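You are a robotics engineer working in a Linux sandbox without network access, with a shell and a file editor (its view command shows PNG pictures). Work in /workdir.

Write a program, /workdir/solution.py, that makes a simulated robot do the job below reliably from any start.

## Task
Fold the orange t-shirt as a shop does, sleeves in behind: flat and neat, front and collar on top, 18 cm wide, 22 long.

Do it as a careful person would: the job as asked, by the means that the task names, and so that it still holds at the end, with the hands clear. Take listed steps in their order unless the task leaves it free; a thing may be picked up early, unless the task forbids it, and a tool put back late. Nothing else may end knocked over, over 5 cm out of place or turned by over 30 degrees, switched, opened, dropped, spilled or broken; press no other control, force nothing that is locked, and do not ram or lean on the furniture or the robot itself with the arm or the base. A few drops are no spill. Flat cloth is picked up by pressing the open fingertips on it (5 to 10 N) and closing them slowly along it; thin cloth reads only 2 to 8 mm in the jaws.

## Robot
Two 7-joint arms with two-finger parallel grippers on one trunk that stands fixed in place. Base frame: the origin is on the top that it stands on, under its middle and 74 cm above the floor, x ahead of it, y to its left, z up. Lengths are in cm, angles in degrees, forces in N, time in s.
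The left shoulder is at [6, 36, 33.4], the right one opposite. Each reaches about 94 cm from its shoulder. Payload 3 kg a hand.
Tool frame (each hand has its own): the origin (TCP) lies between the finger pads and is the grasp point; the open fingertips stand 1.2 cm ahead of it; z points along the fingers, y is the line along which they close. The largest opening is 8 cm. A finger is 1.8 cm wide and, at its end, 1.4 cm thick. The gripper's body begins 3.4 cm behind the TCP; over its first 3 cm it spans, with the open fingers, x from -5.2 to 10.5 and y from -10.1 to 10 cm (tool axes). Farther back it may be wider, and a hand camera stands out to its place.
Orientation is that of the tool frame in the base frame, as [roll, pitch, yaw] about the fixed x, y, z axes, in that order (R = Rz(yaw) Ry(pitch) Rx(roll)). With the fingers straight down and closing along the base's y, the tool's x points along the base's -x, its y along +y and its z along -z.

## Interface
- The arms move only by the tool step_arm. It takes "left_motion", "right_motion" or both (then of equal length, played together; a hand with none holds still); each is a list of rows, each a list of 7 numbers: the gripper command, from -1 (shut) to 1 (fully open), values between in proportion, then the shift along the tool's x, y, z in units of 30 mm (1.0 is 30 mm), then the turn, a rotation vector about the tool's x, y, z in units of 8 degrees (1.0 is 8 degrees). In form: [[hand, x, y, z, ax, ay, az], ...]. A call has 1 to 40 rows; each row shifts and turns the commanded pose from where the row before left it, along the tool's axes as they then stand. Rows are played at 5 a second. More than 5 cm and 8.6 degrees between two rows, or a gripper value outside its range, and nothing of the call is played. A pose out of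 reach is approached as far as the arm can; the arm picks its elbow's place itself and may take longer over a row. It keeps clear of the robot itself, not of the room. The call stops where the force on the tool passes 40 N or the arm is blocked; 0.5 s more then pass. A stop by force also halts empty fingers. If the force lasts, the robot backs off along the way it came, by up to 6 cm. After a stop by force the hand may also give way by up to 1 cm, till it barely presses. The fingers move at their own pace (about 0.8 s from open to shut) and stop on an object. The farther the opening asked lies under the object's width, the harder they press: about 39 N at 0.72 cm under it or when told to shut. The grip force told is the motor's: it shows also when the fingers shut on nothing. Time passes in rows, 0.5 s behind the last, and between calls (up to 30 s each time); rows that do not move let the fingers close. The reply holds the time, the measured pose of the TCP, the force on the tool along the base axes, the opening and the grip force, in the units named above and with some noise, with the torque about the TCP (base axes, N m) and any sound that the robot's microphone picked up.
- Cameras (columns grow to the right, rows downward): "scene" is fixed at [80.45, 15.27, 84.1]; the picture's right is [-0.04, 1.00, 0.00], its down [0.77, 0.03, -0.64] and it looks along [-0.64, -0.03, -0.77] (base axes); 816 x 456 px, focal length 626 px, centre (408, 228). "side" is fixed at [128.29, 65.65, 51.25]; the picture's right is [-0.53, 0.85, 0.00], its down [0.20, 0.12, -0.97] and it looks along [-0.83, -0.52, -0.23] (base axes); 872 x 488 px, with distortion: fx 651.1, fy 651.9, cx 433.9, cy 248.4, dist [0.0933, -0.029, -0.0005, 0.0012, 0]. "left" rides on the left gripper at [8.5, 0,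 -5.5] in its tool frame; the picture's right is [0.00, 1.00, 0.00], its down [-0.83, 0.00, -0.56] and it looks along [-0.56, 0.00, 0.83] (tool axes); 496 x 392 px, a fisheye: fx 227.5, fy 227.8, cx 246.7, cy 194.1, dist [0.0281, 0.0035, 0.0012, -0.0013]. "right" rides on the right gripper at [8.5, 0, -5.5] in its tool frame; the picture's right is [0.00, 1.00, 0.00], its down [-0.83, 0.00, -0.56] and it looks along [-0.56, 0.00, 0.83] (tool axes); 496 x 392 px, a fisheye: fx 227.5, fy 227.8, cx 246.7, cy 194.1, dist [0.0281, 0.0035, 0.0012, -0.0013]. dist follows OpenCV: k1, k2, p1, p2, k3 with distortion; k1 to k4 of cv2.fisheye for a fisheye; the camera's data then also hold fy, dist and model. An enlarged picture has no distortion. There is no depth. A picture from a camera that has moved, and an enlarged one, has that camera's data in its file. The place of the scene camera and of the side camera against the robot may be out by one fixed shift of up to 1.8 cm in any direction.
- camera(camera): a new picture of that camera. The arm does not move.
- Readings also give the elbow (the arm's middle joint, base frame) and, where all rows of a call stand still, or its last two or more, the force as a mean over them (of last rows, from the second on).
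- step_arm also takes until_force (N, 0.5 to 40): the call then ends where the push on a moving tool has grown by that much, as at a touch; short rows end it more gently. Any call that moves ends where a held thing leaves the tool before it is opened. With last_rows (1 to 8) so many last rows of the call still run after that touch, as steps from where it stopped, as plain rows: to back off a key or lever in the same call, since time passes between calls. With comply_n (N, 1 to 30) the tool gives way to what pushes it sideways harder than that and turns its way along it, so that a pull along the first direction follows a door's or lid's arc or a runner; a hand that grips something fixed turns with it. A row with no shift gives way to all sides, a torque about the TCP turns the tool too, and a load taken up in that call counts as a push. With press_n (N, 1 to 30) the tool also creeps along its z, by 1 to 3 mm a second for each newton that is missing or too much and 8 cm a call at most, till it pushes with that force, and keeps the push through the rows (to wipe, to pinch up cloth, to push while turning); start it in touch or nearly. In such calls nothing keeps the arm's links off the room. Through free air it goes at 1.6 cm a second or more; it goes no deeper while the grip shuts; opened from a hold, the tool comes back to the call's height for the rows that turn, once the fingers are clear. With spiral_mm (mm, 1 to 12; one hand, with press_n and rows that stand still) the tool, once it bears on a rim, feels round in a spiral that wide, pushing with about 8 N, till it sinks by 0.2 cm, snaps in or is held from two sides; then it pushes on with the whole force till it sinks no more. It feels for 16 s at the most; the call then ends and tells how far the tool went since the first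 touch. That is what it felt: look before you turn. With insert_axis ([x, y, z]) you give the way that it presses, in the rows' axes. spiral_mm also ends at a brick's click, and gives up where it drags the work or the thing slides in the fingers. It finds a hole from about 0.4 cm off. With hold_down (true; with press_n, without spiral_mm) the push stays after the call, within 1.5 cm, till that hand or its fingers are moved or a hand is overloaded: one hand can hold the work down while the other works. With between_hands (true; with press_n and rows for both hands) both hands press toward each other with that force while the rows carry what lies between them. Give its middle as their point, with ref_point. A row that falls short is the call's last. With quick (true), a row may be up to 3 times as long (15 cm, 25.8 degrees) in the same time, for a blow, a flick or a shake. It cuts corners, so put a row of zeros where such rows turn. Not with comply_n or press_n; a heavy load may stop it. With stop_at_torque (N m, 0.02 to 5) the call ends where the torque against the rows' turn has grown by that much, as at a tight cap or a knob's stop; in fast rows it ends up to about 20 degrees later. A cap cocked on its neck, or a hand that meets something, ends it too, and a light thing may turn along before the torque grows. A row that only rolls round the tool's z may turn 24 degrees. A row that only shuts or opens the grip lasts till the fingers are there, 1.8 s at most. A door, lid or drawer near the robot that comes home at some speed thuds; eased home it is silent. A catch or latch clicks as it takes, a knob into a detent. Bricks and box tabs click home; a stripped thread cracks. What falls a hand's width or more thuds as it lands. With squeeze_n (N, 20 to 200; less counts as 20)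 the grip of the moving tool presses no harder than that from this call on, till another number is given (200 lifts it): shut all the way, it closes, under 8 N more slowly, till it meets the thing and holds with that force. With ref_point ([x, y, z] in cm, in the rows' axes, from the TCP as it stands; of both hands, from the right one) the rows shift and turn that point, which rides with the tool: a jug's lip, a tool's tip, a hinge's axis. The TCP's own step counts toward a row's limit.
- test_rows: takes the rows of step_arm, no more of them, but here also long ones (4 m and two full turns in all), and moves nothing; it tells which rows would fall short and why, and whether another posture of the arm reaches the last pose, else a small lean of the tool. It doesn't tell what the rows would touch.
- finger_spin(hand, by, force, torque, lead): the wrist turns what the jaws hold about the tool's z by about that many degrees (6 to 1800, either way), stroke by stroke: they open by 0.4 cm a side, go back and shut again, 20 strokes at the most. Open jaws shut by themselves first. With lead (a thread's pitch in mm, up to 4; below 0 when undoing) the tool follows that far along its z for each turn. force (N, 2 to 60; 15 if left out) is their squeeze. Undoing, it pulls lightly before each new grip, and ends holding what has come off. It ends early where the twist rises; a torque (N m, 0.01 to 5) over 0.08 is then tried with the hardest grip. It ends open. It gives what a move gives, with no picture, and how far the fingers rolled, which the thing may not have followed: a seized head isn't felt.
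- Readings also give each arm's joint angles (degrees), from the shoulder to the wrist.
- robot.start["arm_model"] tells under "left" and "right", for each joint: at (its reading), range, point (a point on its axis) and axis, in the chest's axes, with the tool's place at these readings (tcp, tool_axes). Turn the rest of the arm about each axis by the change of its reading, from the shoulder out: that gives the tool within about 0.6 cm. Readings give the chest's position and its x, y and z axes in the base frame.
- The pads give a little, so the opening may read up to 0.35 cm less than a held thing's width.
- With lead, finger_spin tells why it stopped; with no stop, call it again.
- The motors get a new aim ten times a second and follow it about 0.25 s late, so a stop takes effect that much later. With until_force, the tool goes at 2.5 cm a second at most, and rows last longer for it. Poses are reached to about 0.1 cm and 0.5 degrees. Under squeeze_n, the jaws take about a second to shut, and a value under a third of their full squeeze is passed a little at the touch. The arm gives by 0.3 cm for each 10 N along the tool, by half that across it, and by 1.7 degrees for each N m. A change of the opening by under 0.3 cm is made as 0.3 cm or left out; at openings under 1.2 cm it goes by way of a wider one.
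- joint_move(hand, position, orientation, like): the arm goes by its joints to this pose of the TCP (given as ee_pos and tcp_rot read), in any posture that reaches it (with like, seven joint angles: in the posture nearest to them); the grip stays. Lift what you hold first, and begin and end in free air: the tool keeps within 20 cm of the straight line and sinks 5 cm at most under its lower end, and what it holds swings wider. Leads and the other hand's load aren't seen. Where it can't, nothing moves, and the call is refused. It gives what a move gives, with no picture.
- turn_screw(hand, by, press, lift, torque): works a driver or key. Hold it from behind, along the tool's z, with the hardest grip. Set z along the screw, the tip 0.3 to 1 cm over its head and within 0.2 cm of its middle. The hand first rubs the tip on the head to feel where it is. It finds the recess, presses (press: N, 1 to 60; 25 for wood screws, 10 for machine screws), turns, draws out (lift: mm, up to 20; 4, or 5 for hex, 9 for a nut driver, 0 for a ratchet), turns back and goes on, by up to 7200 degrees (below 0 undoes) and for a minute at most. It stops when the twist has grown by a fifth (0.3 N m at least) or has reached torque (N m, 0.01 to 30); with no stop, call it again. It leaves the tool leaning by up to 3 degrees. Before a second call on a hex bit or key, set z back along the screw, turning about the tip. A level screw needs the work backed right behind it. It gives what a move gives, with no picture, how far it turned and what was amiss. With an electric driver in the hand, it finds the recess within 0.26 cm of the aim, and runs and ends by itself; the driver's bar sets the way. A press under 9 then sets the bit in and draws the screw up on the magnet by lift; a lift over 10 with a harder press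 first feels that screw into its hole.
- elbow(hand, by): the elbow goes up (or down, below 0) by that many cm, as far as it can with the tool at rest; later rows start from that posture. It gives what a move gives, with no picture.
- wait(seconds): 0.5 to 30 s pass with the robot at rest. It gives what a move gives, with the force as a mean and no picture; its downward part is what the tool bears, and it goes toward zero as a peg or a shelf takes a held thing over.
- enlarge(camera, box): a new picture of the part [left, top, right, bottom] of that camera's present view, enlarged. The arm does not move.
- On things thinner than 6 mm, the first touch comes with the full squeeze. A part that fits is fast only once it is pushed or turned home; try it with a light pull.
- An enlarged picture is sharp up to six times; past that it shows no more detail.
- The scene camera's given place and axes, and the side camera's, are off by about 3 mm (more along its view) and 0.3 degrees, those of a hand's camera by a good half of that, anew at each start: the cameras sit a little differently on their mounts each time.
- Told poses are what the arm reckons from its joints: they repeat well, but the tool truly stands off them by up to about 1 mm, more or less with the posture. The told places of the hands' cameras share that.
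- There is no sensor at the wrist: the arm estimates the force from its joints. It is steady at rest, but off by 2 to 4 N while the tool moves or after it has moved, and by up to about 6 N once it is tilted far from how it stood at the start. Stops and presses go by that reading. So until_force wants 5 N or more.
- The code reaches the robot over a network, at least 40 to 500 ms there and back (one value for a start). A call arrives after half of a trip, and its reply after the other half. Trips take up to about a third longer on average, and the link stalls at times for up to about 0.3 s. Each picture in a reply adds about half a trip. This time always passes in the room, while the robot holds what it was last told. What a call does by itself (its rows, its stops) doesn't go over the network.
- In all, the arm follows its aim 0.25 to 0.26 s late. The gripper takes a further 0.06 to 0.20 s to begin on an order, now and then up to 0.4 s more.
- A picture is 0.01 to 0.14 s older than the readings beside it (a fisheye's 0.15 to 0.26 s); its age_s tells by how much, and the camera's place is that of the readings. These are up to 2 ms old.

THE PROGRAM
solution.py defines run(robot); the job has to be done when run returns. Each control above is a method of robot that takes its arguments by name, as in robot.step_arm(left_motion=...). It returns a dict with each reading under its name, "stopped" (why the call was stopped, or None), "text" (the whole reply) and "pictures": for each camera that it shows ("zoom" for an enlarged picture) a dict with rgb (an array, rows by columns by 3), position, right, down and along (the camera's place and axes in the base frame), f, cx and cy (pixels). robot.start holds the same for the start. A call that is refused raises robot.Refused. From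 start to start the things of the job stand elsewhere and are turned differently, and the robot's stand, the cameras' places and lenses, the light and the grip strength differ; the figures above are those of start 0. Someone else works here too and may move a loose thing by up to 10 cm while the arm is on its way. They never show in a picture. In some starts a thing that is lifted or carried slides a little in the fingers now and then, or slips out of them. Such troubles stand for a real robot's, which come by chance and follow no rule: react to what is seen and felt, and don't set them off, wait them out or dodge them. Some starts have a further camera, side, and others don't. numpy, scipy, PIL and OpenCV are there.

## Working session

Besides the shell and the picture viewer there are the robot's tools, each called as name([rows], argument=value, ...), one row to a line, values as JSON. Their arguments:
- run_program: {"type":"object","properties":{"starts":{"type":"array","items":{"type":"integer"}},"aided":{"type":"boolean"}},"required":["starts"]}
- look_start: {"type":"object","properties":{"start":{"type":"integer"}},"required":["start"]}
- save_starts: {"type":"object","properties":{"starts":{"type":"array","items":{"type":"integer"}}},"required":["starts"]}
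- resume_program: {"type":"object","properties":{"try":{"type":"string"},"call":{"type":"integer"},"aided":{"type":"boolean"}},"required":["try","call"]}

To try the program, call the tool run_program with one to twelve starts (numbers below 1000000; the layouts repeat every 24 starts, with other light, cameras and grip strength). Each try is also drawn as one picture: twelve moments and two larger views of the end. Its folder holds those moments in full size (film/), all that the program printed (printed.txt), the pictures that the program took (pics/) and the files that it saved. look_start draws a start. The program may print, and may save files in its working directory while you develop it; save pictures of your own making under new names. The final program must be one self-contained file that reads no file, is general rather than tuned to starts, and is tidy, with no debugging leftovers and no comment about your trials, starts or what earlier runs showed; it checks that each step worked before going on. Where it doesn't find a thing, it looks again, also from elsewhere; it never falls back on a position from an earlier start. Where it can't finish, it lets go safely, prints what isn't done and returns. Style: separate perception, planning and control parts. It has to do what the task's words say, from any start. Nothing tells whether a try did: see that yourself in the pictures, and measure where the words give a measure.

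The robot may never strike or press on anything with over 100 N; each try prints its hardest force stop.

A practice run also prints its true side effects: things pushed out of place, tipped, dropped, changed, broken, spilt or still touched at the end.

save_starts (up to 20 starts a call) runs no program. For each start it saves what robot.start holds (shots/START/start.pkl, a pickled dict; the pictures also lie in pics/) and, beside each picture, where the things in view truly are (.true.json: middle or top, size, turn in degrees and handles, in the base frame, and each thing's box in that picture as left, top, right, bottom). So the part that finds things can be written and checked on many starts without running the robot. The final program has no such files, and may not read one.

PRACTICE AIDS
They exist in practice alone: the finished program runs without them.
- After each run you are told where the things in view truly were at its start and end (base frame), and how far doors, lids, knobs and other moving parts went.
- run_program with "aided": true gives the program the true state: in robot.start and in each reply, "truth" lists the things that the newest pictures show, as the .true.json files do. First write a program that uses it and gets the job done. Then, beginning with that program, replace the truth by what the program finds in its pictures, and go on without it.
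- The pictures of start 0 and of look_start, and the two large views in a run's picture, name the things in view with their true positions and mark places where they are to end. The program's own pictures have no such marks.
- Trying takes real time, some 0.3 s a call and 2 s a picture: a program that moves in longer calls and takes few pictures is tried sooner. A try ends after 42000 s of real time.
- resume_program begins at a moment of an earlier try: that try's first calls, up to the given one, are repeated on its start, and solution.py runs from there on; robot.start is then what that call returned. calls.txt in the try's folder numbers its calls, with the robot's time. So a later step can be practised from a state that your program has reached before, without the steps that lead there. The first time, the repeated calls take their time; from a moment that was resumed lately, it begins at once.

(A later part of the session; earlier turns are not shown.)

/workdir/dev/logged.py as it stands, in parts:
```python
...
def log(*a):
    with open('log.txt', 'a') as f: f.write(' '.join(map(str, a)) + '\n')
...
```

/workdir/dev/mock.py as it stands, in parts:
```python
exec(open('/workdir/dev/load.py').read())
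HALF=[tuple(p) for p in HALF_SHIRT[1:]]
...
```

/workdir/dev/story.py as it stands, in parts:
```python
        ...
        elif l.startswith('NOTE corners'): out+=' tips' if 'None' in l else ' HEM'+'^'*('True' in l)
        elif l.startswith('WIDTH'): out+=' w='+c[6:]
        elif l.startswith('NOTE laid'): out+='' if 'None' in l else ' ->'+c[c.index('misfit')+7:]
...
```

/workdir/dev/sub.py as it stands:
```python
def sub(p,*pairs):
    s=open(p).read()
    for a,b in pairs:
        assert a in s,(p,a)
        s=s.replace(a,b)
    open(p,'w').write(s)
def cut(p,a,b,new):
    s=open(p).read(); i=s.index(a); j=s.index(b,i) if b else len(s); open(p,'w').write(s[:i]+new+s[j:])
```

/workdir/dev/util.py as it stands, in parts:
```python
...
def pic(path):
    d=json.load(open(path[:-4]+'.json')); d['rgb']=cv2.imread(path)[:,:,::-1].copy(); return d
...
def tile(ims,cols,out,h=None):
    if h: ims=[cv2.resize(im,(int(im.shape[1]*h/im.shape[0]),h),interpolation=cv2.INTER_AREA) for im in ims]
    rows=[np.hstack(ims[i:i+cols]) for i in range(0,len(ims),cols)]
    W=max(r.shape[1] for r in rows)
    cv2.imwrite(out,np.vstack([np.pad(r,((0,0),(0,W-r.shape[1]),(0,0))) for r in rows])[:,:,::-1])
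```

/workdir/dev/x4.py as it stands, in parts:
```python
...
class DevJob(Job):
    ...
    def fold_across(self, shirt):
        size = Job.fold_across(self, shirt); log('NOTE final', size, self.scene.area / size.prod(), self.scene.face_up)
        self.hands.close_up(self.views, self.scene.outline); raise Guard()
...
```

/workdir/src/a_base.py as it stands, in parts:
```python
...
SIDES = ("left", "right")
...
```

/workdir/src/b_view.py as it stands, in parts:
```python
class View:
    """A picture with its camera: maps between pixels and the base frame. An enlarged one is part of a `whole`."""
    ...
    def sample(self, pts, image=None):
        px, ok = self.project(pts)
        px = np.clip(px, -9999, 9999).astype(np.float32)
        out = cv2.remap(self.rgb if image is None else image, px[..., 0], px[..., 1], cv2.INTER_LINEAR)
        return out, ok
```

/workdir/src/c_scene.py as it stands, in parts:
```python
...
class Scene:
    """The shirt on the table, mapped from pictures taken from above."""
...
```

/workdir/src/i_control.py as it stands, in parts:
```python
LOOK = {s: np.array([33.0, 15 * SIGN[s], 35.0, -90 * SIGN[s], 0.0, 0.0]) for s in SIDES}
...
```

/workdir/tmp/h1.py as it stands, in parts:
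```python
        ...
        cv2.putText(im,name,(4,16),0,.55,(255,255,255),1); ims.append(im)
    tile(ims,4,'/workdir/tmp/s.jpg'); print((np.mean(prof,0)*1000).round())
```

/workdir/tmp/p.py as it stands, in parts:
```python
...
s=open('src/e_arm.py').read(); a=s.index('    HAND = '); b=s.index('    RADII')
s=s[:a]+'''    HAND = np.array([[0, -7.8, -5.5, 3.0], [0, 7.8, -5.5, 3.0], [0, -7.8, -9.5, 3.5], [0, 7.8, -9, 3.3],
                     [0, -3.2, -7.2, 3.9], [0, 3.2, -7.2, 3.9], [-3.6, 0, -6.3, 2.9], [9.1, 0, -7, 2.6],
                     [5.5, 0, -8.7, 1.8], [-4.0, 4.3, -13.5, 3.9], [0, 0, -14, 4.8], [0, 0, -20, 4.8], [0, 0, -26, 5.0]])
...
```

run_program(starts=[48,49,51,52,55,57,61,62,63,64,66,70], aided=true)

```text
start 48: the program ran to its end; ended at 614 s after 293 calls; force stops 8, the hardest at 60 N; side effects: none; picture: runs/013_start48/film.png
truly, at the start (base frame, cm): orange t-shirt middle [18.6, -0.2, 2.8], its own corners (two of the hem, then the upper outer ends) [[20.6, 6.0, 0.2], [11.8, 3.4, 0.2], [9.0, 0.4, 0.1], [27.0, 3.9, 0.1]], the middle of its top edge [16.3, -10.1, 0.2], 21% lying open
truly, at the end (base frame, cm): orange t-shirt middle [30.7, -8.3, 1.0], its own corners (two of the hem, then the upper outer ends) [[21.9, -9.7, 0.5], [40.4, -27.4, 0.4], [19.1, -17.7, 0.1], [42.5, 4.0, -4.5]], the middle of its top edge [21.5, 6.3, 0.9], 51% lying open

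start 49: the program ran to its end; ended at 218 s after 99 calls; force stops 1, the hardest at 53 N; side effects: none; picture: runs/013_start49/film.png
truly, at the start (base frame, cm): orange t-shirt middle [22.6, -6.6, 2.8], its own corners (two of the hem, then the upper outer ends) [[19.9, -12.6, 0.2], [29.0, -11.0, 0.2], [32.1, -8.3, 0.1], [13.8, -9.9, 0.1]], the middle of its top edge [25.9, 3.0, 0.2], 20% lying open; small screen middle [33.5, -61.0, 11.3], turned -90.0 degrees
truly, at the end (base frame, cm): orange t-shirt middle [30.7, 18.1, 1.8], its own corners (two of the hem, then the upper outer ends) [[33.6, 25.1, 1.0], [34.7, 25.6, 1.0], [30.3, 16.6, 0.9], [30.1, 19.2, 1.4]], the middle of its top edge [34.8, 21.2, 4.2], 25% lying open

start 51: the program ran to its end; ended at 526 s after 241 calls; force stops 1, the hardest at 46 N; side effects: none; picture: runs/013_start51/film.png
truly, at the start (base frame, cm): orange t-shirt middle [18.3, 10.7, 2.8], its own corners (two of the hem, then the upper outer ends) [[18.1, 17.2, 0.2], [10.6, 11.8, 0.2], [9.0, 8.1, 0.1], [24.8, 17.4, 0.1]], the middle of its top edge [19.4, 0.5, 0.2], 20% lying open
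truly, at the end (base frame, cm): orange t-shirt middle [25.6, 13.8, 1.1], its own corners (two of the hem, then the upper outer ends) [[33.1, 1.9, 0.2], [34.1, 13.2, 0.2], [24.7, 13.0, 1.3], [8.2, 3.9, 0.5]], the middle of its top edge [13.4, 22.6, 2.0], 50% lying open

start 52: the program ran to its end; ended at 246 s after 96 calls; force stops 0; side effects: none; picture: runs/013_start52/film.png
truly, at the start (base frame, cm): orange t-shirt middle [26.2, 4.6, 2.8], its own corners (two of the hem, then the upper outer ends) [[29.2, 10.4, 0.2], [20.0, 9.3, 0.2], [16.8, 6.8, 0.1], [35.1, 7.3, 0.1]], the middle of its top edge [22.3, -4.8, 0.2], 20% lying open
truly, at the end (base frame, cm): orange t-shirt middle [31.1, -20.5, 1.9], its own corners (two of the hem, then the upper outer ends) [[34.4, -24.0, 2.4], [28.6, -24.7, 1.3], [27.3, -19.5, 1.3], [34.8, -26.1, 1.4]], the middle of its top edge [32.3, -27.1, 4.0], 22% lying open

start 55: the program ran to its end; ended at 292 s after 136 calls; force stops 3, the hardest at 47 N; side effects: none; picture: runs/013_start55/film.png
truly, at the start (base frame, cm): orange t-shirt middle [16.6, -6.2, 2.8], its own corners (two of the hem, then the upper outer ends) [[16.5, -12.7, 0.2], [24.2, -7.8, 0.2], [26.1, -4.2, 0.1], [9.8, -12.5, 0.1]], the middle of its top edge [16.2, 4.0, 0.2], 21% lying open; small screen middle [33.5, -61.0, 11.3], turned -90.0 degrees
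truly, at the end (base frame, cm): orange t-shirt middle [27.9, 18.7, 1.7], its own corners (two of the hem, then the upper outer ends) [[25.5, 24.5, 0.4], [34.0, 23.0, 2.8], [25.7, 26.4, 1.4], [23.6, 22.0, 1.4]], the middle of its top edge [32.2, 23.9, 3.5], 26% lying open

start 57: the program ran to its end; ended at 487 s after 261 calls; force stops 3, the hardest at 50 N; side effects: none; picture: runs/013_start57/film.png
truly, at the start (base frame, cm): orange t-shirt middle [17.9, -0.5, 2.8], its own corners (two of the hem, then the upper outer ends) [[17.5, -7.0, 0.2], [25.4, -2.3, 0.2], [27.4, 1.3, 0.1], [10.8, -6.6, 0.1]], the middle of its top edge [17.7, 9.7, 0.2], 20% lying open
truly, at the end (base frame, cm): orange t-shirt middle [49.5, 5.3, 1.1], its own corners (two of the hem, then the upper outer ends) [[32.1, -4.5, 1.3], [53.8, -19.9, 0.7], [39.4, 2.9, 0.1], [45.7, 16.2, 1.6]], the middle of its top edge [51.0, 22.6, 0.2], 45% lying open

start 61: the program ran to its end; ended at 266 s after 120 calls; force stops 3, the hardest at 48 N; side effects: none; picture: runs/013_start61/film.png
truly, at the start (base frame, cm): orange t-shirt middle [26.0, 10.3, 2.8], its own corners (two of the hem, then the upper outer ends) [[28.4, 16.4, 0.2], [19.4, 14.4, 0.2], [16.4, 11.7, 0.1], [34.6, 13.9, 0.1]], the middle of its top edge [23.0, 0.6, 0.2], 20% lying open
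truly, at the end (base frame, cm): orange t-shirt middle [28.2, -16.2, 1.9], its own corners (two of the hem, then the upper outer ends) [[31.3, -21.7, 1.7], [26.8, -22.9, 1.1], [25.8, -15.6, 0.9], [29.0, -18.1, 3.4]], the middle of its top edge [22.3, -15.1, 3.6], 22% lying open

start 62: the program ran to its end; ended at 298 s after 123 calls; force stops 3, the hardest at 73 N; side effects: none; picture: runs/013_start62/film.png
truly, at the start (base frame, cm): orange t-shirt middle [18.5, 7.0, 2.8], its own corners (two of the hem, then the upper outer ends) [[20.0, 13.4, 0.2], [11.4, 10.1, 0.2], [8.8, 7.0, 0.1], [26.5, 11.8, 0.1]], the middle of its top edge [16.9, -3.0, 0.2], 21% lying open
truly, at the end (base frame, cm): orange t-shirt middle [28.8, -20.7, 1.6], its own corners (two of the hem, then the upper outer ends) [[33.2, -26.6, 0.4], [19.4, -27.3, 1.0], [25.8, -26.6, 1.3], [31.1, -26.0, 1.7]], the middle of its top edge [27.8, -26.7, 4.4], 28% lying open

start 63: the program ran to its end; ended at 376 s after 155 calls; force stops 1, the hardest at 51 N; side effects: none; picture: runs/013_start63/film.png
truly, at the start (base frame, cm): orange t-shirt middle [18.2, 3.8, 2.8], its own corners (two of the hem, then the upper outer ends) [[18.5, -2.7, 0.2], [25.9, 2.8, 0.2], [27.5, 6.5, 0.1], [11.8, -3.0, 0.1]], the middle of its top edge [17.0, 13.9, 0.2], 20% lying open
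truly, at the end (base frame, cm): orange t-shirt middle [27.1, -19.5, 1.6], its own corners (two of the hem, then the upper outer ends) [[28.6, -19.8, 1.0], [22.4, -21.6, 0.1], [21.8, -20.3, 1.0], [26.8, -27.4, 0.3]], the middle of its top edge [27.2, -26.2, 3.6], 26% lying open

start 64: the program ran to its end; ended at 469 s after 220 calls; force stops 0; side effects: none; picture: runs/013_start64/film.png
truly, at the start (base frame, cm): orange t-shirt middle [17.4, 7.7, 2.8], its own corners (two of the hem, then the upper outer ends) [[18.4, 14.2, 0.2], [10.1, 10.3, 0.2], [7.8, 6.9, 0.1], [25.0, 13.1, 0.1]], the middle of its top edge [16.6, -2.4, 0.2], 20% lying open
truly, at the end (base frame, cm): orange t-shirt middle [30.1, 15.7, 1.6], its own corners (two of the hem, then the upper outer ends) [[29.2, 20.9, 1.0], [33.9, 20.6, 1.2], [31.4, 19.1, 2.3], [30.9, 16.6, 1.3]], the middle of its top edge [30.3, 28.4, 0.8], 27% lying open

start 66: the program ran to its end; ended at 553 s after 250 calls; force stops 4, the hardest at 58 N; side effects: none; picture: runs/013_start66/film.png
truly, at the start (base frame, cm): orange t-shirt middle [19.5, 3.0, 2.8], its own corners (two of the hem, then the upper outer ends) [[23.4, 8.2, 0.2], [14.3, 8.7, 0.2], [10.6, 6.9, 0.1], [28.7, 4.0, 0.1]], the middle of its top edge [13.9, -5.5, 0.2], 20% lying open
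truly, at the end (base frame, cm): orange t-shirt middle [27.5, -15.6, 1.7], its own corners (two of the hem, then the upper outer ends) [[33.6, -22.3, 0.2], [21.1, -24.1, 1.3], [31.1, -15.0, 0.5], [38.4, -18.0, 0.3]], the middle of its top edge [26.8, -19.7, 2.9], 23% lying open

start 70: the program ran to its end; ended at 198 s after 99 calls; force stops 2, the hardest at 61 N; side effects: none; picture: runs/013_start70/film.png
truly, at the start (base frame, cm): orange t-shirt middle [23.5, 14.0, 2.8], its own corners (two of the hem, then the upper outer ends) [[20.6, 8.1, 0.2], [29.7, 9.3, 0.2], [32.9, 11.8, 0.1], [14.6, 11.2, 0.1]], the middle of its top edge [27.4, 23.4, 0.2], 21% lying open
truly, at the end (base frame, cm): orange t-shirt middle [36.6, 16.2, 1.9], its own corners (two of the hem, then the upper outer ends) [[38.8, 19.1, 1.0], [48.8, 13.4, 1.6], [35.5, 12.4, 1.2], [37.3, 18.0, 1.6]], the middle of its top edge [48.0, 23.6, 0.2], 29% lying open; small screen middle [33.5, -41.0, 11.3], turned -90.0 degrees
```

```bash
cd /workdir && sed -i "s/l.startswith('WIDTH'): out+=' w='+c\[6:\]/l.startswith('NOTE width'): out+=' w='+c[11:].replace(' limit ','\/')/" dev/story.py && python3 dev/story.py '013_*' | sed "s/{'LAG.*}//" | cut -c1-130
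```

```text
== 013_start48   tips
 #9 T25 hang 1 l0.53 r0.35 w=37.9/50.0 tips
 #30 T1084 hang 2 !stopped in row 6 left hand: the force on the tool passed its tips
 #46 T1265 hang 3 !stopped in row 6 left hand: the force on the tool passed its tips
 #62 T1433 hang 4 l0.74 r0.3 w=34.9/50.0 tips
 #84 T2289 hang 5 l0.25 r0.28 w=43.2/50.0 tips
 #108 T2736 hang 6 !stopped in row 6 right hand: the force on the tool passed it tips
 #124 T2914 hang 7 !stopped in row 6 left hand: the force on the tool passed its tips
 #140 T3069 hang 8 l0.48 r0.32 w=39.0/50.0 HEM^
 #165 T3488 hang 9 l0.3 r0.25 w=None/28.0 tips
 #188 T3985 hang 10 l0.3 r0.39 w=24.0/50.0 tips
 #211 T4504 hang 11 NOWAY tips
 #211 T4504 hang 11 NOWAY tips
 #211 T4504 hang 11 NOWAY tips
 #211 T4504 hang 11 !the shirt seems to have been moved tips
 #222 T4533 hang 12 NOWAY tips
 #222 T4533 hang 12 NOWAY tips
 #222 T4533 hang 12 l0.46 r0.69 w=32.4/50.0 tips
 #246 T5039 hang 13 !stopped in row 6 left hand: the force on the tool passed its tips
 #262 T5125 hang 14 NOWAY tips
 #262 T5125 hang 14 !the shirt seems to have been moved tips
 #273 T5210 hang 15 r0.92 w=None/50.0 !GUARD T 5603
== 013_start49   tips
 #8 T24 hang 1 l0.34 r0.44 w=44.9/50.0 HEM^
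 #28 T1061 hang 2 l0.31 r0.34 w=None/29.0 ->0.8 [3.6 1.1 0.3]
 #49 T1656 fold 3 l0.39 r0.49 ->side 1  0.8 [7.4, 10.3, 0.2, 0.3]
 #65 T2165 fold 4 l0.36 r0.26 ->side -1 1.0 [-1.4, 0.1, -0.0, -0.2]
 #79 T2421 fold 5 l0.47 r0.34 !final [20. 19.9] 0.8 True !GUARD T 2870
== 013_start51   tips
 #8 T26 hang 1 !the shirt seems to have been moved tips
 #19 T156 hang 2 l0.41 r0.41 w=19.0/50.0 HEM
 #42 T1290 hang 3 l0.46 r0.49 w=22.1/28.0 ->1.7 [3.7 5.8 1. ] HEM
 #64 T2041 hang 4 l0.51 r0.62 !there is no cloth between the fingers tips
 #84 T2702 hang 5 l0.38 r0.38 w=39.2/50.0 tips
 #107 T3171 hang 6 l0.32 r0.51 w=35.9/50.0 tips
 #130 T3754 hang 7 l0.38 r0.27 w=41.2/50.0 HEM
 #155 T4230 hang 8 l0.43 r0.43 w=24.2/27.6 ->1.1 [5.6 3. 1.8] HEM^
 #177 T4722 hang 9 l0.41 r0.51 w=24.8/29.8 ->2.0 [7.5 5.2 3.2] HEM
 #198 T5162 hang 10 l0.3 r0.22 w=None/25.3 !there is no safe way on tips
 #221 T5471 hang 11 l0.3 r0.41 w=22.2/50.0 !GUARD T 5855
== 013_start52   tips
 #8 T22 hang 1 l0.49 r0.38 w=32.4/50.0 HEM^
 #27 T1596 hang 2 l0.61 r0.22 w=None/30.2 ->0.6 [5.2 1.9 0.6]
 #46 T2367 fold 3 l0.29 r0.43 ->side 1  0.9 [3.3, 12.7, 0.2, 0.2]
 #63 T2804 fold 4 l0.31 r0.36 ->side -1 1.1 [-0.5, -0.9, -0.2, -0.3]
 #78 T3169 fold 5 l0.29 r0.52 !final [18.2 22. ] 0.7 True !GUARD T 3680
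== 013_start55   tips
 #8 T23 hang 1 !the shirt seems to have been moved tips
 #19 T153 hang 2 l0.38 r0.23 w=47.9/50.0 HEM^
 #42 T1133 hang 3 r0.23 w=None/28.9 !stopped in row 2 left hand: the force on the tool passed its HEM
 #66 T1680 hang 4 l0.34 r0.32 w=None/28.9 ->0.8 [2.7 0.9 1.1]
 #87 T2345 fold 5 l0.34 r0.52 ->side 1  1.2 [3.3, 6.6, 0.5, 0.5]
 #103 T2770 fold 6 l0.29 r0.25 ->side -1 1.0 [-0.4, -0.0, 0.4, -0.5]
 #118 T3044 fold 7 l0.52 r0.32 !final [20.8 21.7] 0.7 True !GUARD T 3513
== 013_start57   tips
 #8 T20 hang 1 l0.34 r0.46 w=29.9/50.0 tips
 #26 T1043 hang 2 l0.46 r0.42 w=21.8/50.0 tips
 #48 T1711 hang 3 l0.72 r0.42 w=46.5/50.0 tips
 #70 T2364 hang 4 !stopped in row 6 right hand: the force on the tool passed it tips
 #86 T2459 hang 5 !stopped in row 6 right hand: the force on the tool passed it tips
 #102 T2592 hang 6 l0.46 r0.38 w=None/50.0 HEM
 #125 T3065 hang 7 l0.23 r0.27 w=None/29.1 ->0.5 [2.3 0.2 0.4]
 #144 T3346 fold 8 l0.42 r0.46 ->side 1  0.6 [7.0, 8.9, 0.8, 0.8]
 #160 T3746 fold 9 l0.0 r0.34 !there is no cloth between the fingers
 #173 T3887 fold 10 l0.38 r0.8 !over the shirt has lost its shape tips
 #192 T4264 hang 11 l0.42 r0.61 !there is no cloth between the fingers tips
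 #211 T4692 hang 12 l0.27 r0.8 w=12.3/50.0 tips
 #238 T5511 hang 13 l0.68 r0.57 w=40.8/50.0 !GUARD T 6022
== 013_start61   tips
 #8 T24 hang 1 l0.38 r0.43 w=45.4/50.0 HEM^
 #29 T997 hang 2 l0.3 r0.19 w=None/29.2 ->0.7 [6.7 3.2 1. ] HEM
 #52 T1589 hang 3 l0.27 r0.41 w=None/25.5 ->0.4 [2.9 0.6 0.9]
 #73 T2433 fold 4 l0.59 r0.38 ->side 1  1.2 [3.8, 11.3, 0.3, 1.2]
 #89 T2803 fold 5 l0.32 r0.3 ->side -1 1.1 [-1.8, -0.0, 0.1, -0.1]
 #103 T3044 fold 6 l0.62 r0.24 !final [18.2 19.9] 0.8 True !GUARD T 3530
== 013_start62   tips
 #8 T25 hang 1 NOWAY tips
 #8 T25 hang 1 l0.46 r0.38 w=27.5/50.0 HEM^
 #27 T916 hang 2 l0.26 r0.49 w=None/27.5 ->1.0 [6.5 3.3 1.3] HEM
 #51 T1535 hang 3 l0.23 w=None/26.1 ->0.8 [3.3 2. 1.3]
 #74 T2289 fold 4 l0.46 r0.41 ->side 1  1.1 [2.4, 6.6, 0.2, 0.2]
 #90 T2662 fold 5 l0.26 r0.43 ->side -1 0.6 [0.3, 0.2, 0.3, 0.2]
 #106 T2959 fold 6 l0.23 r0.43 !final [22.2 20.8] 0.8 True !GUARD T 3434
== 013_start63   tips
 #8 T24 hang 1 l0.45 r0.54 w=20.4/50.0 tips
 #29 T1078 hang 2 !the shirt seems to have been moved tips
 #40 T1171 hang 3 l0.51 r0.34 w=28.3/50.0 HEM
 #65 T2261 hang 4 l0.49 r0.37 w=23.5/28.8 ->1.7 [5.1 5.6 1.2] HEM
 #88 T2783 hang 5 l0.47 r0.51 w=24.5/28.6 ->1.3 [4.3 3.7 1.7]
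 #109 T3292 fold 6 l0.51 r0.41 ->side 1  1.4 [-1.6, 7.5, 1.0, 1.2]
 #125 T3580 fold 7 r0.46 ->side -1 1.1 [0.9, 0.6, 1.3, 1.6]
 #138 T3782 fold 8 l0.39 r0.66 !final [20.4 23.7] 0.7 True !GUARD T 4305
== 013_start64   tips
 #8 T23 hang 1 !the shirt seems to have been moved tips
 #19 T194 hang 2 l0.0 r0.94 !there is no cloth between the fingers tips
 #39 T756 hang 3 NOWAY tips
 #39 T756 hang 3 l0.38 r0.84 w=21.5/50.0 HEM
 #64 T1732 hang 4 l0.76 r0.42 !there is no cloth between the fingers tips
 #83 T2534 hang 5 l0.78 r0.53 w=34.6/50.0 tips
 #107 T3296 hang 6 l0.34 r0.29 w=42.6/50.0 tips
 #129 T3818 hang 7 l0.48 r0.34 w=46.0/50.0 HEM
 #151 T4378 hang 8 l0.21 r0.36 w=None/27.6 ->0.6 [3.4 0.6 1. ]
 #172 T4787 fold 9 l0.44 r0.53 ->side 1  0.8 [4.8, 8.4, 0.1, 0.4]
 #188 T5142 fold 10 l0.36 r0.42 ->side -1 1.4 [-1.5, -0.0, 0.2, -0.9]
 #202 T5414 fold 11 l0.44 r0.32 !final [18.8 23.9] 0.7 True !GUARD T 5667
== 013_start66   tips
 #9 T25 hang 1 l0.44 r0.42 w=41.3/50.0 HEM^
 #28 T1067 hang 2 l0.33 r0.33 w=None/28.1 ->1.2 [8. 3.4 0.9] HEM
 #50 T1606 hang 3 NOWAY tips
 #50 T1606 hang 3 NOWAY tips
 #50 T1606 hang 3 NOWAY tips
 #50 T1606 hang 3 l0.48 r0.42 w=28.4/50.0 tips
 #76 T2583 hang 4 l0.44 r0.35 w=22.7/50.0 ->2.1 [8.4 2.6 2.7] tips
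 #99 T3147 hang 5 NOWAY tips
 #99 T3147 hang 5 !stopped in row 6 right hand: the force on the tool passed it tips
 #115 T3337 hang 6 NOWAY tips
 #115 T3337 hang 6 l0.53 r0.4 w=27.7/50.0 ->2.1 [8.5 1.2 5.5] HEM^
 #139 T3892 hang 7 l0.64 r0.4 w=None/27.8 tips
 #161 T4506 hang 8 l0.29 r0.46 w=46.4/50.0 HEM
 #182 T4980 hang 9 l0.29 r0.33 w=None/27.7 ->0.7 [3.6 2. 1.5]
 #202 T5252 fold 10 l0.44 r0.51 ->side 1  0.8 [-0.0, 12.8, 0.1, 0.5]
 #219 T5448 fold 11 r0.35 ->side -1 0.6 [-0.4, -0.3, -0.2, -0.2]
 #232 T5570 fold 12 l0.35 r0.33 !final [21. 20.] 0.7 True !GUARD T 5875
== 013_start70   tips
 #9 T24 hang 1 l0.53 r0.23 w=31.3/50.0 HEM^
 #30 T887 hang 2 l0.3 r0.36 w=None/28.1 ->0.9 [5. 2.6 1.1]
 #50 T1388 fold 3 l0.63 r0.3 ->side 1  0.7 [7.2, 4.7, 0.3, 0.1]
 #66 T1793 fold 4 l0.33 r0.4 ->side -1 0.8 [-0.4, 0.2, 1.0, 0.1]
 #83 T2189 fold 5 l0.49 r0.59 !an arm fell short of its goal !final [22. 24.8] 0.7 True !GUARD T 2667
```

```bash
cd /workdir && cat dev/load.py dev/util.py; cat > dev/zoom.py <<'EOF'
exec(open('/workdir/dev/load.py').read()); import re
# zoom.py cols px run:index ... : the enlarged picture of each look, laid out on the table (a~b = slice); CROP=size centres on the shirt
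cols,n=int(sys.argv[1]),int(sys.argv[2]); ims=[]; crop=float(os.environ.get('CROP',0))
def grid(c,h):
    g=np.dstack([*np.meshgrid(np.linspace(c[0]-h,c[0]+h,n),np.linspace(c[1]-h,c[1]+h,n),indexing='ij')]); return np.dstack([g,0*g[...,0]+(1.5 if crop else .5)])
for a in sys.argv[3:]:
    r,k=a.split(':'); r=r if '_' in r else os.environ['RUN']+'_start'+r; L=open(f'/workdir/runs/{r}/log.txt').read(); N=[int(x) for x in re.findall(r'^LOOK (\d+)',L,re.M)]
    for i in eval(f'list(range(len(N)))[{k.replace("~",":")}]' if '~' in k else f'[{k}]'):
        f=f'/workdir/runs/{r}/pics/{N[i]:03d}_zoom.png'; g=grid((29,0),29)
        if crop:
            g=grid(Scene([View(pic(f'/workdir/runs/{r}/pics/{N[i]-2+j:03d}_{s}.png')) for j,s in enumerate(SIDES)]).centre,crop/2)
            if i==-1 and 'NOTE final' in L: f=f'/workdir/runs/{r}/pics/{N[i]+1:03d}_zoom.png'
        im=View(pic(f)).sample(g)[0].astype(float); im=np.clip(im*225/np.percentile(im[...,0],97),0,255).astype(np.uint8); cv2.putText(im,f'{r[9:]}:{i}',(4,16),0,.55,(255,255,255),1); ims.append(im)
tile(ims,cols,'/workdir/tmp/s.jpg')
EOF
RUN=013 CROP=36 python3 dev/zoom.py 3 400 49:-1 52:-1 55:-1 61:-1 62:-1 63:-1 64:-1 66:-1 70:-1
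```

```text
import sys, glob, time, os
os.environ.setdefault('OMP_NUM_THREADS','1'); os.environ.setdefault('OPENBLAS_NUM_THREADS','1')
sys.path.insert(0,'/workdir/dev')
from util import *
for _f in sorted(glob.glob('/workdir/src/*.py')): exec(compile(open(_f).read(),_f,'exec'))
np.set_printoptions(precision=1,suppress=True,linewidth=170)
import json, cv2, numpy as np, pickle, glob
def pic(path):
    d=json.load(open(path[:-4]+'.json')); d['rgb']=cv2.imread(path)[:,:,::-1].copy(); return d
def start(i): return pickle.load(open(f'/workdir/shots/{i}/start.pkl','rb'))
def tile(ims,cols,out,h=None):
    if h: ims=[cv2.resize(im,(int(im.shape[1]*h/im.shape[0]),h),interpolation=cv2.INTER_AREA) for im in ims]
    rows=[np.hstack(ims[i:i+cols]) for i in range(0,len(ims),cols)]
    W=max(r.shape[1] for r in rows)
    cv2.imwrite(out,np.vstack([np.pad(r,((0,0),(0,W-r.shape[1]),(0,0))) for r in rows])[:,:,::-1])Traceback (most recent call last):
  File "/workdir/dev/zoom.py", line 11, in <module>
    g=grid(Scene([View(pic(f'/workdir/runs/{r}/pics/{N[i]-2+j:03d}_{s}.png')) for j,s in enumerate(SIDES)]).centre,crop/2)
                       ~~~^^^^^^^^^^^^^^^^^^^^^^^^^^^^^^^^^^^^^^^^^^^^^^^^^^
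  File "/workdir/dev/util.py", line 3, in pic
    d=json.load(open(path[:-4]+'.json')); d['rgb']=cv2.imread(path)[:,:,::-1].copy(); return d
                ~~~~^^^^^^^^^^^^^^^^^^^
FileNotFoundError: [Errno 2] No such file or directory: '/workdir/runs/013_start49/pics/095_left.json'
```

View /workdir/tmp/s.jpg

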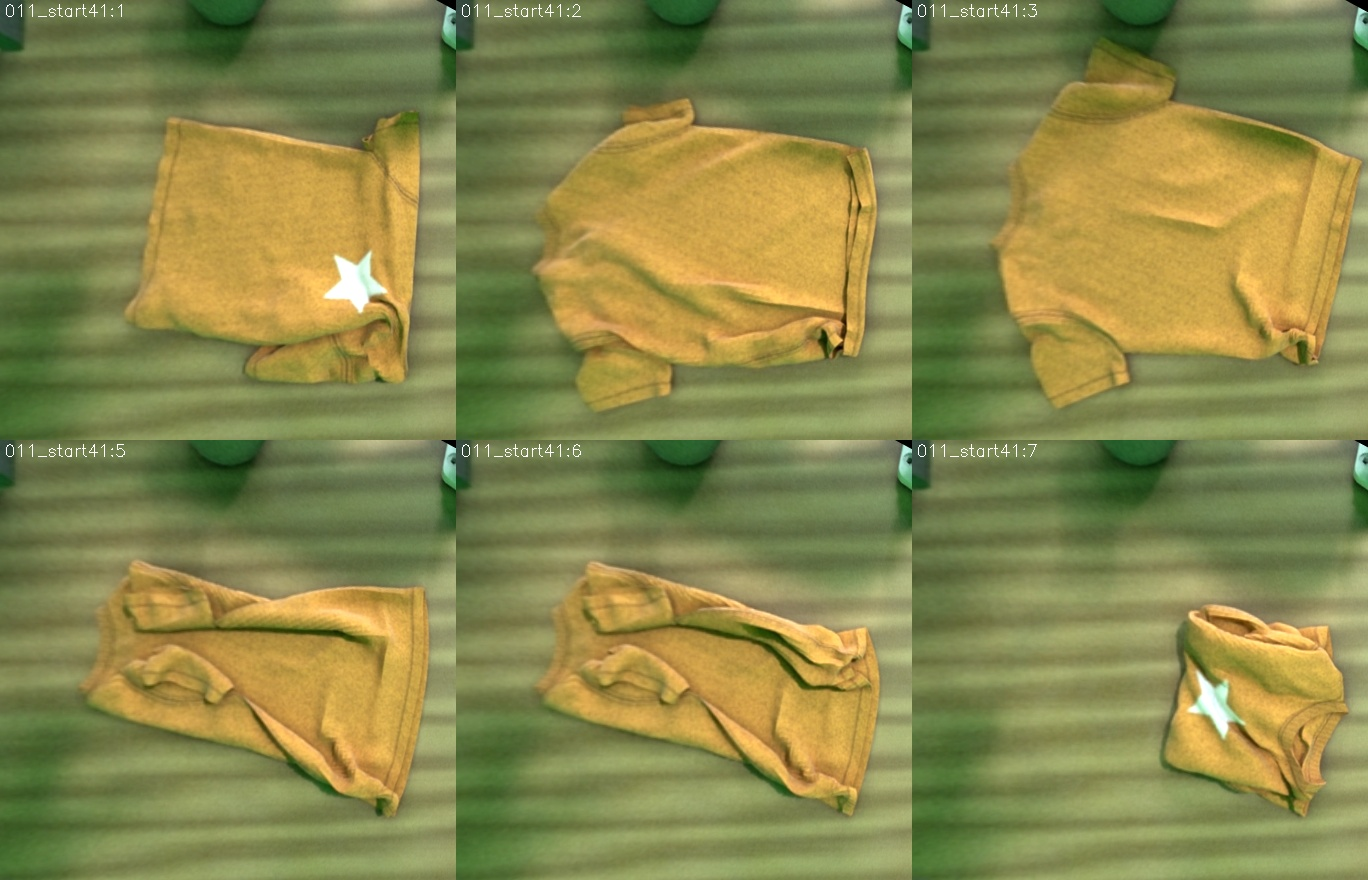

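```bash
cd /workdir && ls runs/013_start49/pics/*.png | tail -5; grep "^LOOK" runs/013_start49/log.txt | tail -1; cat >> dev/util.py <<'EOF'
import re
def shots_of(run):
    """call number -> picture file"""
    L=open(f'/workdir/runs/{run}/log.txt').read(); F=[f for f in sorted(glob.glob(f'/workdir/runs/{run}/pics/*.png')) if '/000_' not in f]
    return dict(zip(map(int,re.findall(r'^  #(\d+) (?:camera|enlarge)',L,re.M)),F)),[int(x) for x in re.findall(r'^LOOK (\d+)',L,re.M)],L
EOF
python3 - <<'EOF'
exec(open('dev/sub.py').read())
s=open('dev/zoom.py').read()
a=s.index("L=open("); b=s.index("\n",a); s=s[:a]+"P,N,L=shots_of(r)"+s[b:]
s=s.replace("f'/workdir/runs/{r}/pics/{N[i]:03d}_zoom.png'","P[N[i]]").replace("f'/workdir/runs/{r}/pics/{N[i]-2+j:03d}_{s}.png'","P[N[i]-2+j]").replace("f'/workdir/runs/{r}/pics/{N[i]+1:03d}_zoom.png'","P[N[i]+1]")
open('dev/zoom.py','w').write(s)
EOF
RUN=013 CROP=36 python3 dev/zoom.py 3 400 49:-1 52:-1 55:-1 61:-1 62:-1 63:-1 64:-1 66:-1 70:-1
```

```text
runs/013_start49/pics/110_right.png
runs/013_start49/pics/116_left.png
runs/013_start49/pics/117_right.png
runs/013_start49/pics/118_zoom.png
runs/013_start49/pics/119_zoom.png
LOOK 97 area 329.1875 edge 60.0 star 41.6875
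```

View /workdir/tmp/s.jpg

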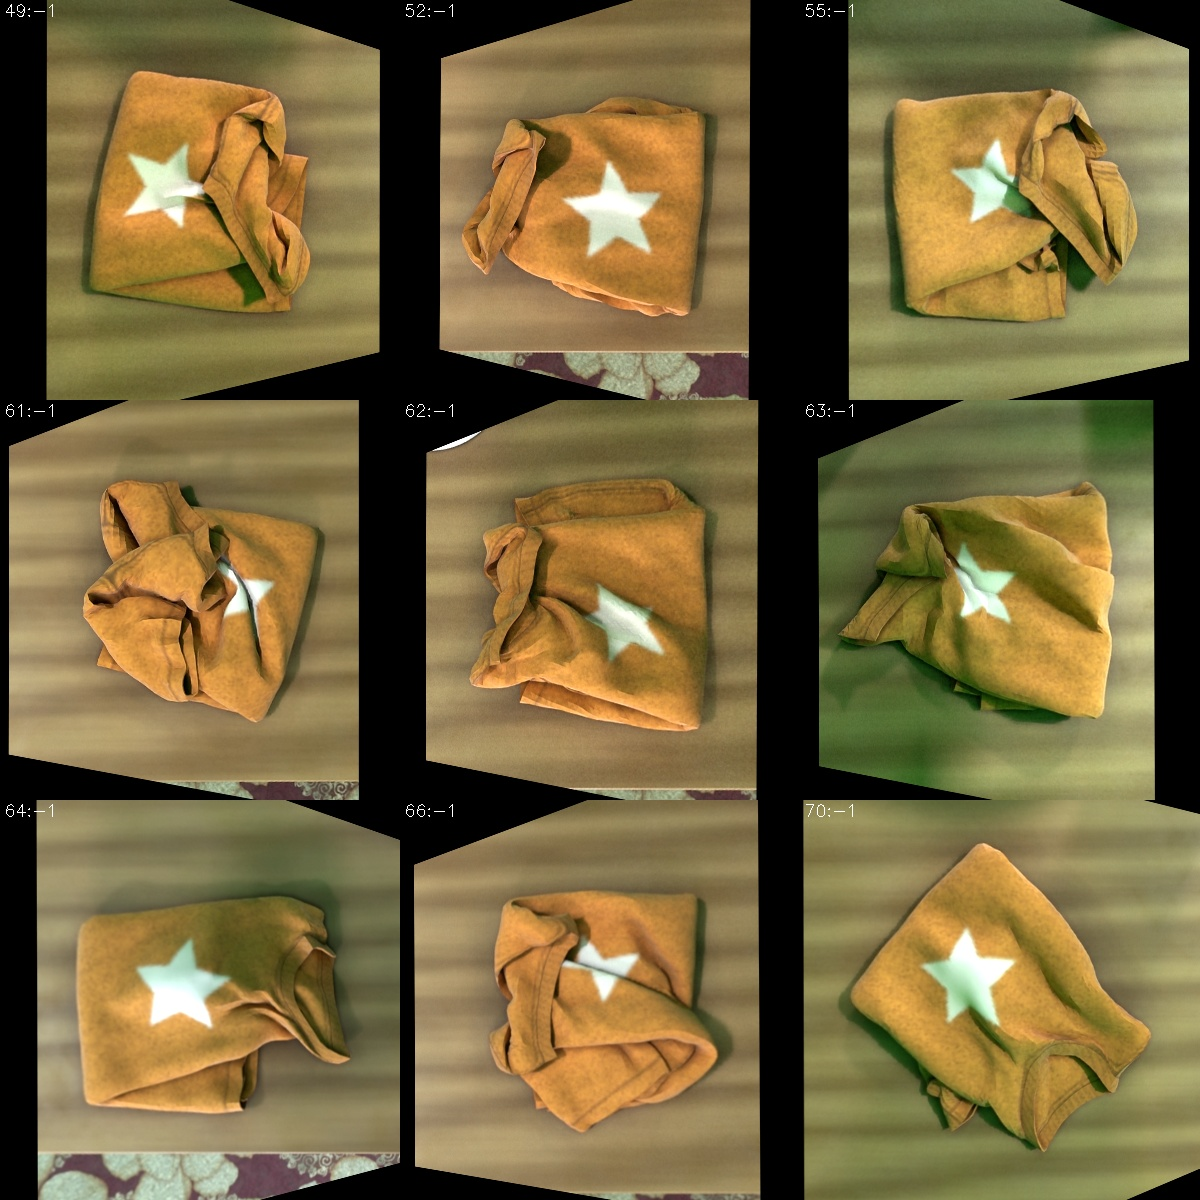

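```bash
cd /workdir; RUN=013 python3 dev/zoom.py 3 450 49:-2 52:-2 55:-2 61:-2 62:-2 63:-2 64:-2 66:-2 70:-2; for s in 49 52 55 61 62 63 64 66 70; do grep "^reach" runs/013_start$s/log.txt | tail -1 | sed 's/array//g; s/  */ /g' | cut -d"'" -f5- | tr -d '()' | cut -c1-260; done
```

```text
, 42, 0.49, [[ 41.1, -11.9], -110, 4, 6.6, [ 28.1, -13.4], 51, 53, 2.8], [[ 43.5, -12.8, 8.1, -199.3, 17.8, -6.2, 37. , 23.4, 2.4, -177.5, 27.1, 20.1], [ 25. , -10.4, 7.3, 136.4, -23.5, 22.4, 24.9, 22.8, 2.4, 143.4, 3.1, 12.2]]
, 77, 0.79, [[29.9, 12.6], 131, 54, 2.8, [38.5, 13.7], -48, 0, 5.9], [[ 26. , 9.2, 6.6, -139.3, -30.9, -26.6, 27.8, -25. , 2.4, -167.6, -12.1, 7. ], [ 40.9, 15.8, 7.8, 220.8, 17.7, 15.3, 35.2, -26.9, 2.4, 150.9, 26.7, -23.1]]
, 51, 0.39, [[ 39.7, -14.4], -119, 4, 5.3, [ 28.1, -14.2], 54, 53, 2.8], [[ 41.6, -15.5, 8.2, -209.1, 14.1, -7.9, 32.6, 25.9, 2.4, -149. , 22.6, 28.4], [ 24.1, -10.9, 6.6, 140.1, -30.8, 25.8, 22.4, 22.1, 2.4, 167.5, 1.6, 0.6]]
, 40, 0.67, [[27.9, 14.6], 68, 15, 6.2, [41. , 8.1], -92, 4, 7.9], [[ 28.9, 14.3, 8.4, -19.6, 7. , -2.5, 19.4, -20.9, 2.4, 0. , 7.2, -2.7], [ 44.7, 7.8, 7.6, -4.7, 27.5, -2.3, 33.5, -21. , 2.4, 26.9, 25.2, -19.7]]
, 60, 0.47, [[27.5, 11.6], 129, 53, 2.8, [38.3, 9.4], -91, 15, 6.5], [[ 24.5, 9. , 7.5, -139.3, -22.4, -19.2, 23.8, -26.9, 2.4, -139.2, 4.1, -0.3], [ 41.4, 9.4, 7.8, 179.1, 23.3, -0.4, 34.1, -25.9, 2.4, 175.5, 33.8, -11.6]]
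, 71, 0.37, [[26.5, 13.3], 129, 54, 2.8, [36.8, 14.1], -63, 4, 7.4], [[ 23.1, 10.2, 7. , -137.6, -26.1, -23.8, 23.3, -22.8, 2.4, -164.7, -8.1, 8.2], [ 39.3, 15.3, 8. , 206.1, 18.4, 9. , 32.4, -24.8, 2.4, 157.1, 24.7, -28.7]]
, 61, 0.69, [[ 38.8, -17.6], -111, 15, 5.1, [ 27.9, -17.3], 49, 53, 2.8], [[ 40.5, -18.3, 8.3, -200.8, 12.6, -4.8, 35.6, 22.6, 2.4, -163.6, 27.3, 26.5], [ 24.1, -13.2, 6.2, 132.3, -29.8, 32.8, 25.5, 21.1, 2.4, 154.4, -3.8, 5.2]]
, 96, 0.89, [[30.7, 18.6], 121, 53, 2.8, [42.2, 15.4], -84, 4, 7.1], [[ 27.5, 14.8, 6.7, -129.6, -24.7, -29.8, 21.8, -19.7, 2.4, -150. , 4.1, -8.3], [ 44.7, 15.6, 8.1, 184.6, 18.6, 1.5, 32.8, -20.8, 2.4, 169.5, 29.3, -22.7]]
, 60, 0.62, [[ 23. , -10.8], 125, 0, 7.5, [ 35.2, -12.5], -120, 15, 6.2], [[ 22.3, -11.3, 8.5, -146.4, -5. , -3.3, 32.9, 27.1, 2.4, -165.7, 9.9, 34. ], [ 38.1, -14. , 7.8, 152.6, 21.3, -11. , 43.2, 22.6, 2.4, 141.4, 30.6, 12.3]]
```

View /workdir/tmp/s.jpg

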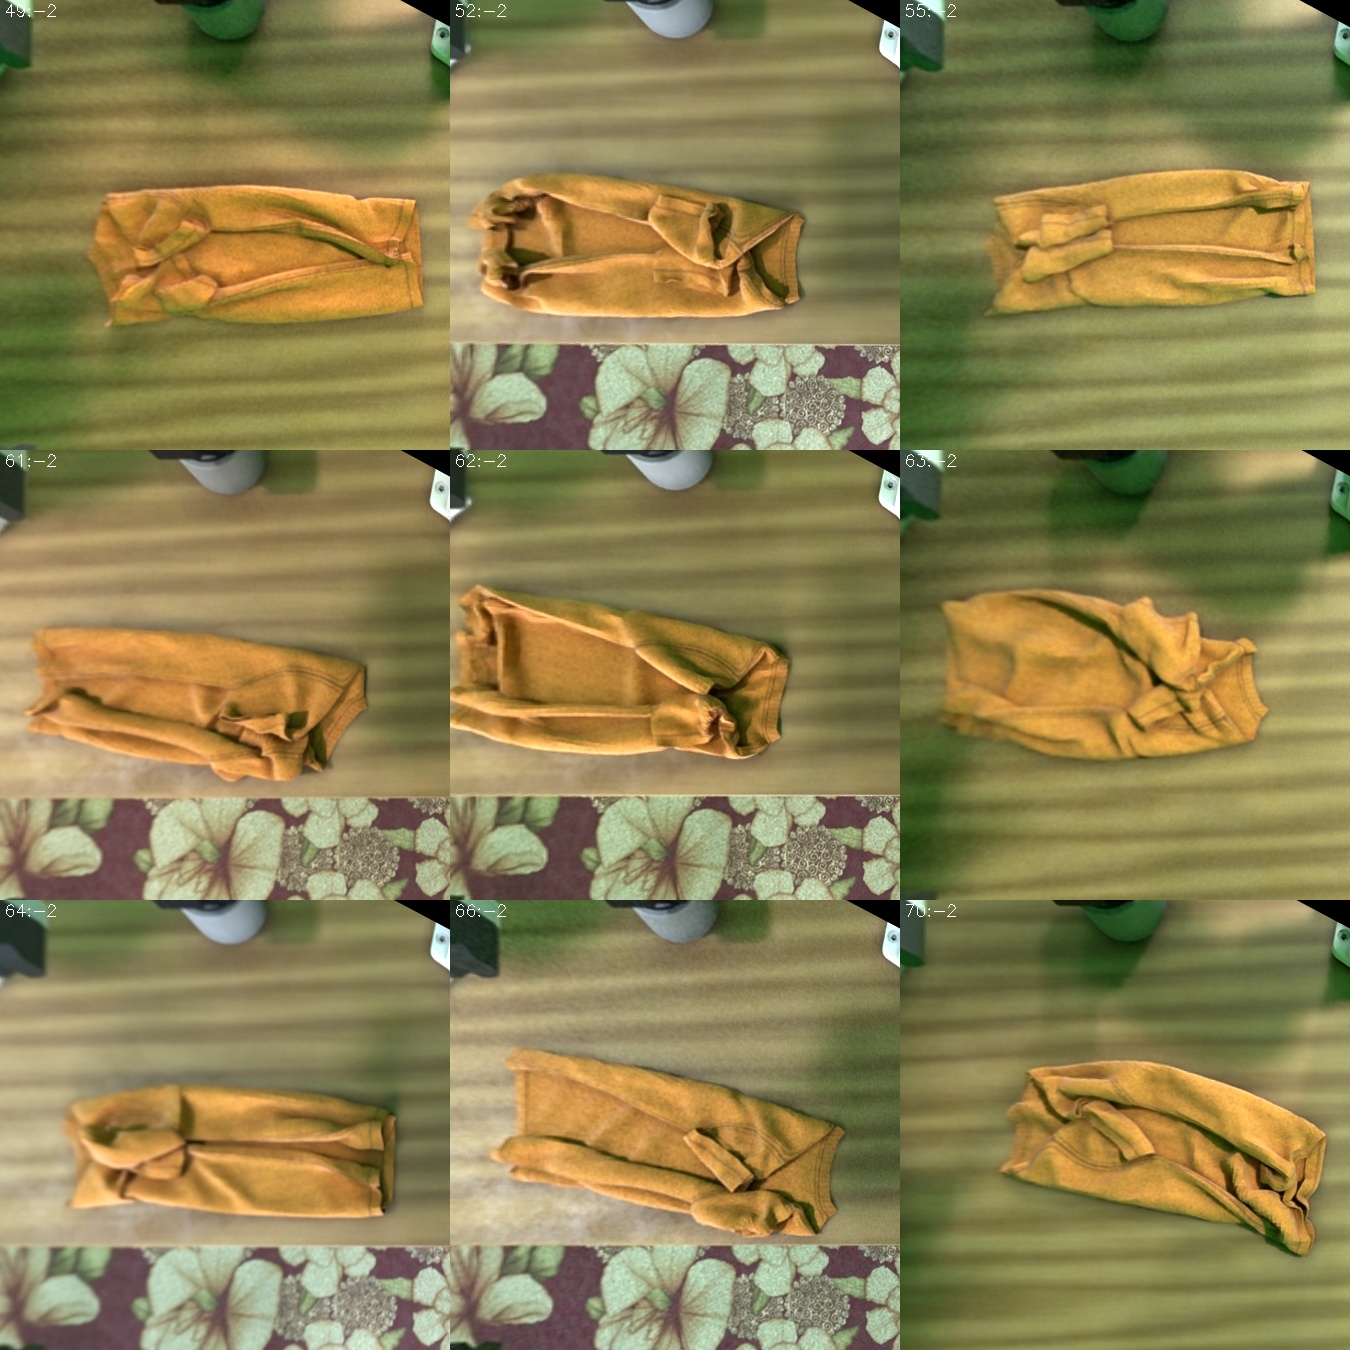

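```bash
cd /workdir; cat > dev/held.py <<'EOF'
exec(open('/workdir/dev/load.py').read())
# held.py cols height start:look ... : pictures taken while holding, in the step before that look (KIND=scene|hand)
ims=[]
for a in sys.argv[3:]:
    r,k=a.split(':'); P,N,L=shots_of(os.environ['RUN']+'_start'+r); k=int(k); F=[P[n] for n in P if N[k-1]<n<N[k]-2]
    for f in [f for f in F if 'scene' in f] if os.environ.get('KIND')=='scene' else [f for f in F if 'scene' not in f][-2:]:
        im=pic(f)['rgb']; im=im[:,200:620] if 'scene' in f else im[90:,70:430]; im=np.clip(im*(225/np.percentile(im[...,0],97)),0,255).astype(np.uint8); cv2.putText(im,a+f[-10:-4],(4,16),0,.55,(255,255,255),1); ims.append(im)
tile(ims,int(sys.argv[1]),'/workdir/tmp/s.jpg',int(sys.argv[2]))
EOF
RUN=013 python3 dev/held.py 4 300 49:-1 64:-1 52:-1 55:-1
```

```text
(no output)
```

View /workdir/tmp/s.jpg

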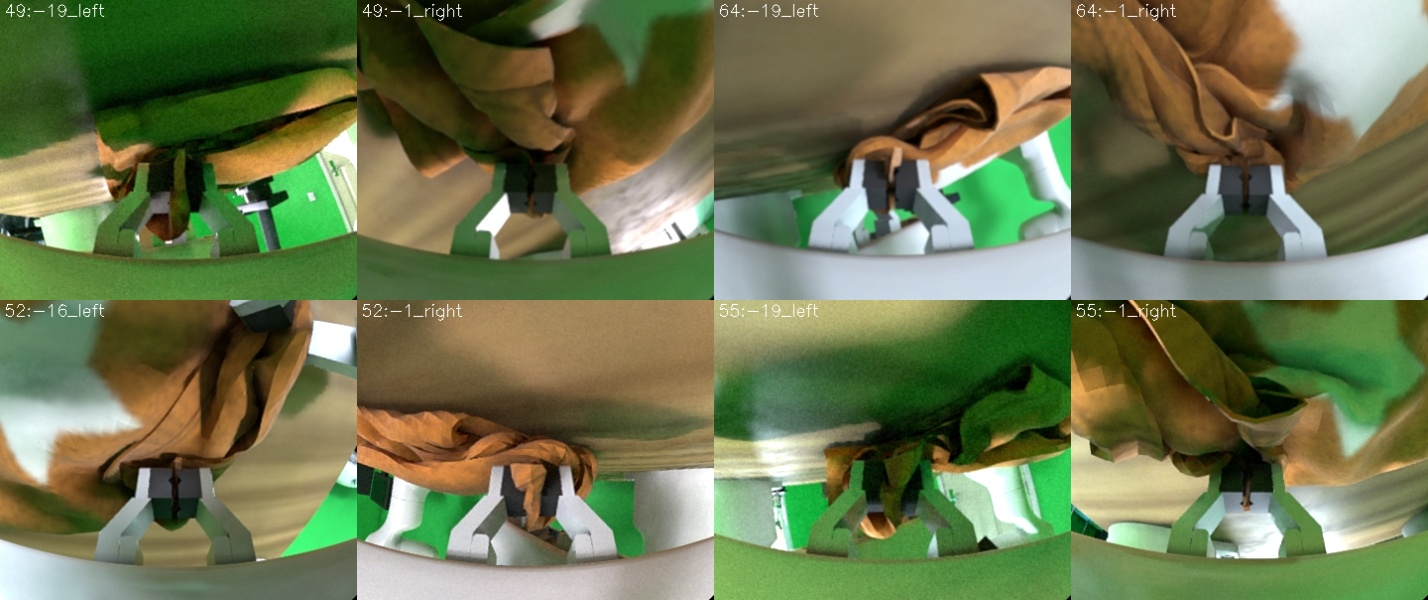

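```bash
cd /workdir && RUN=013 python3 dev/zoom.py 4 370 49:-4~-2 52:-4~-2 55:-4~-2 61:-4~-2 62:-4~-2 64:-4~-2 66:-4~-2 70:-4~-2
```

```text
(no output)
```

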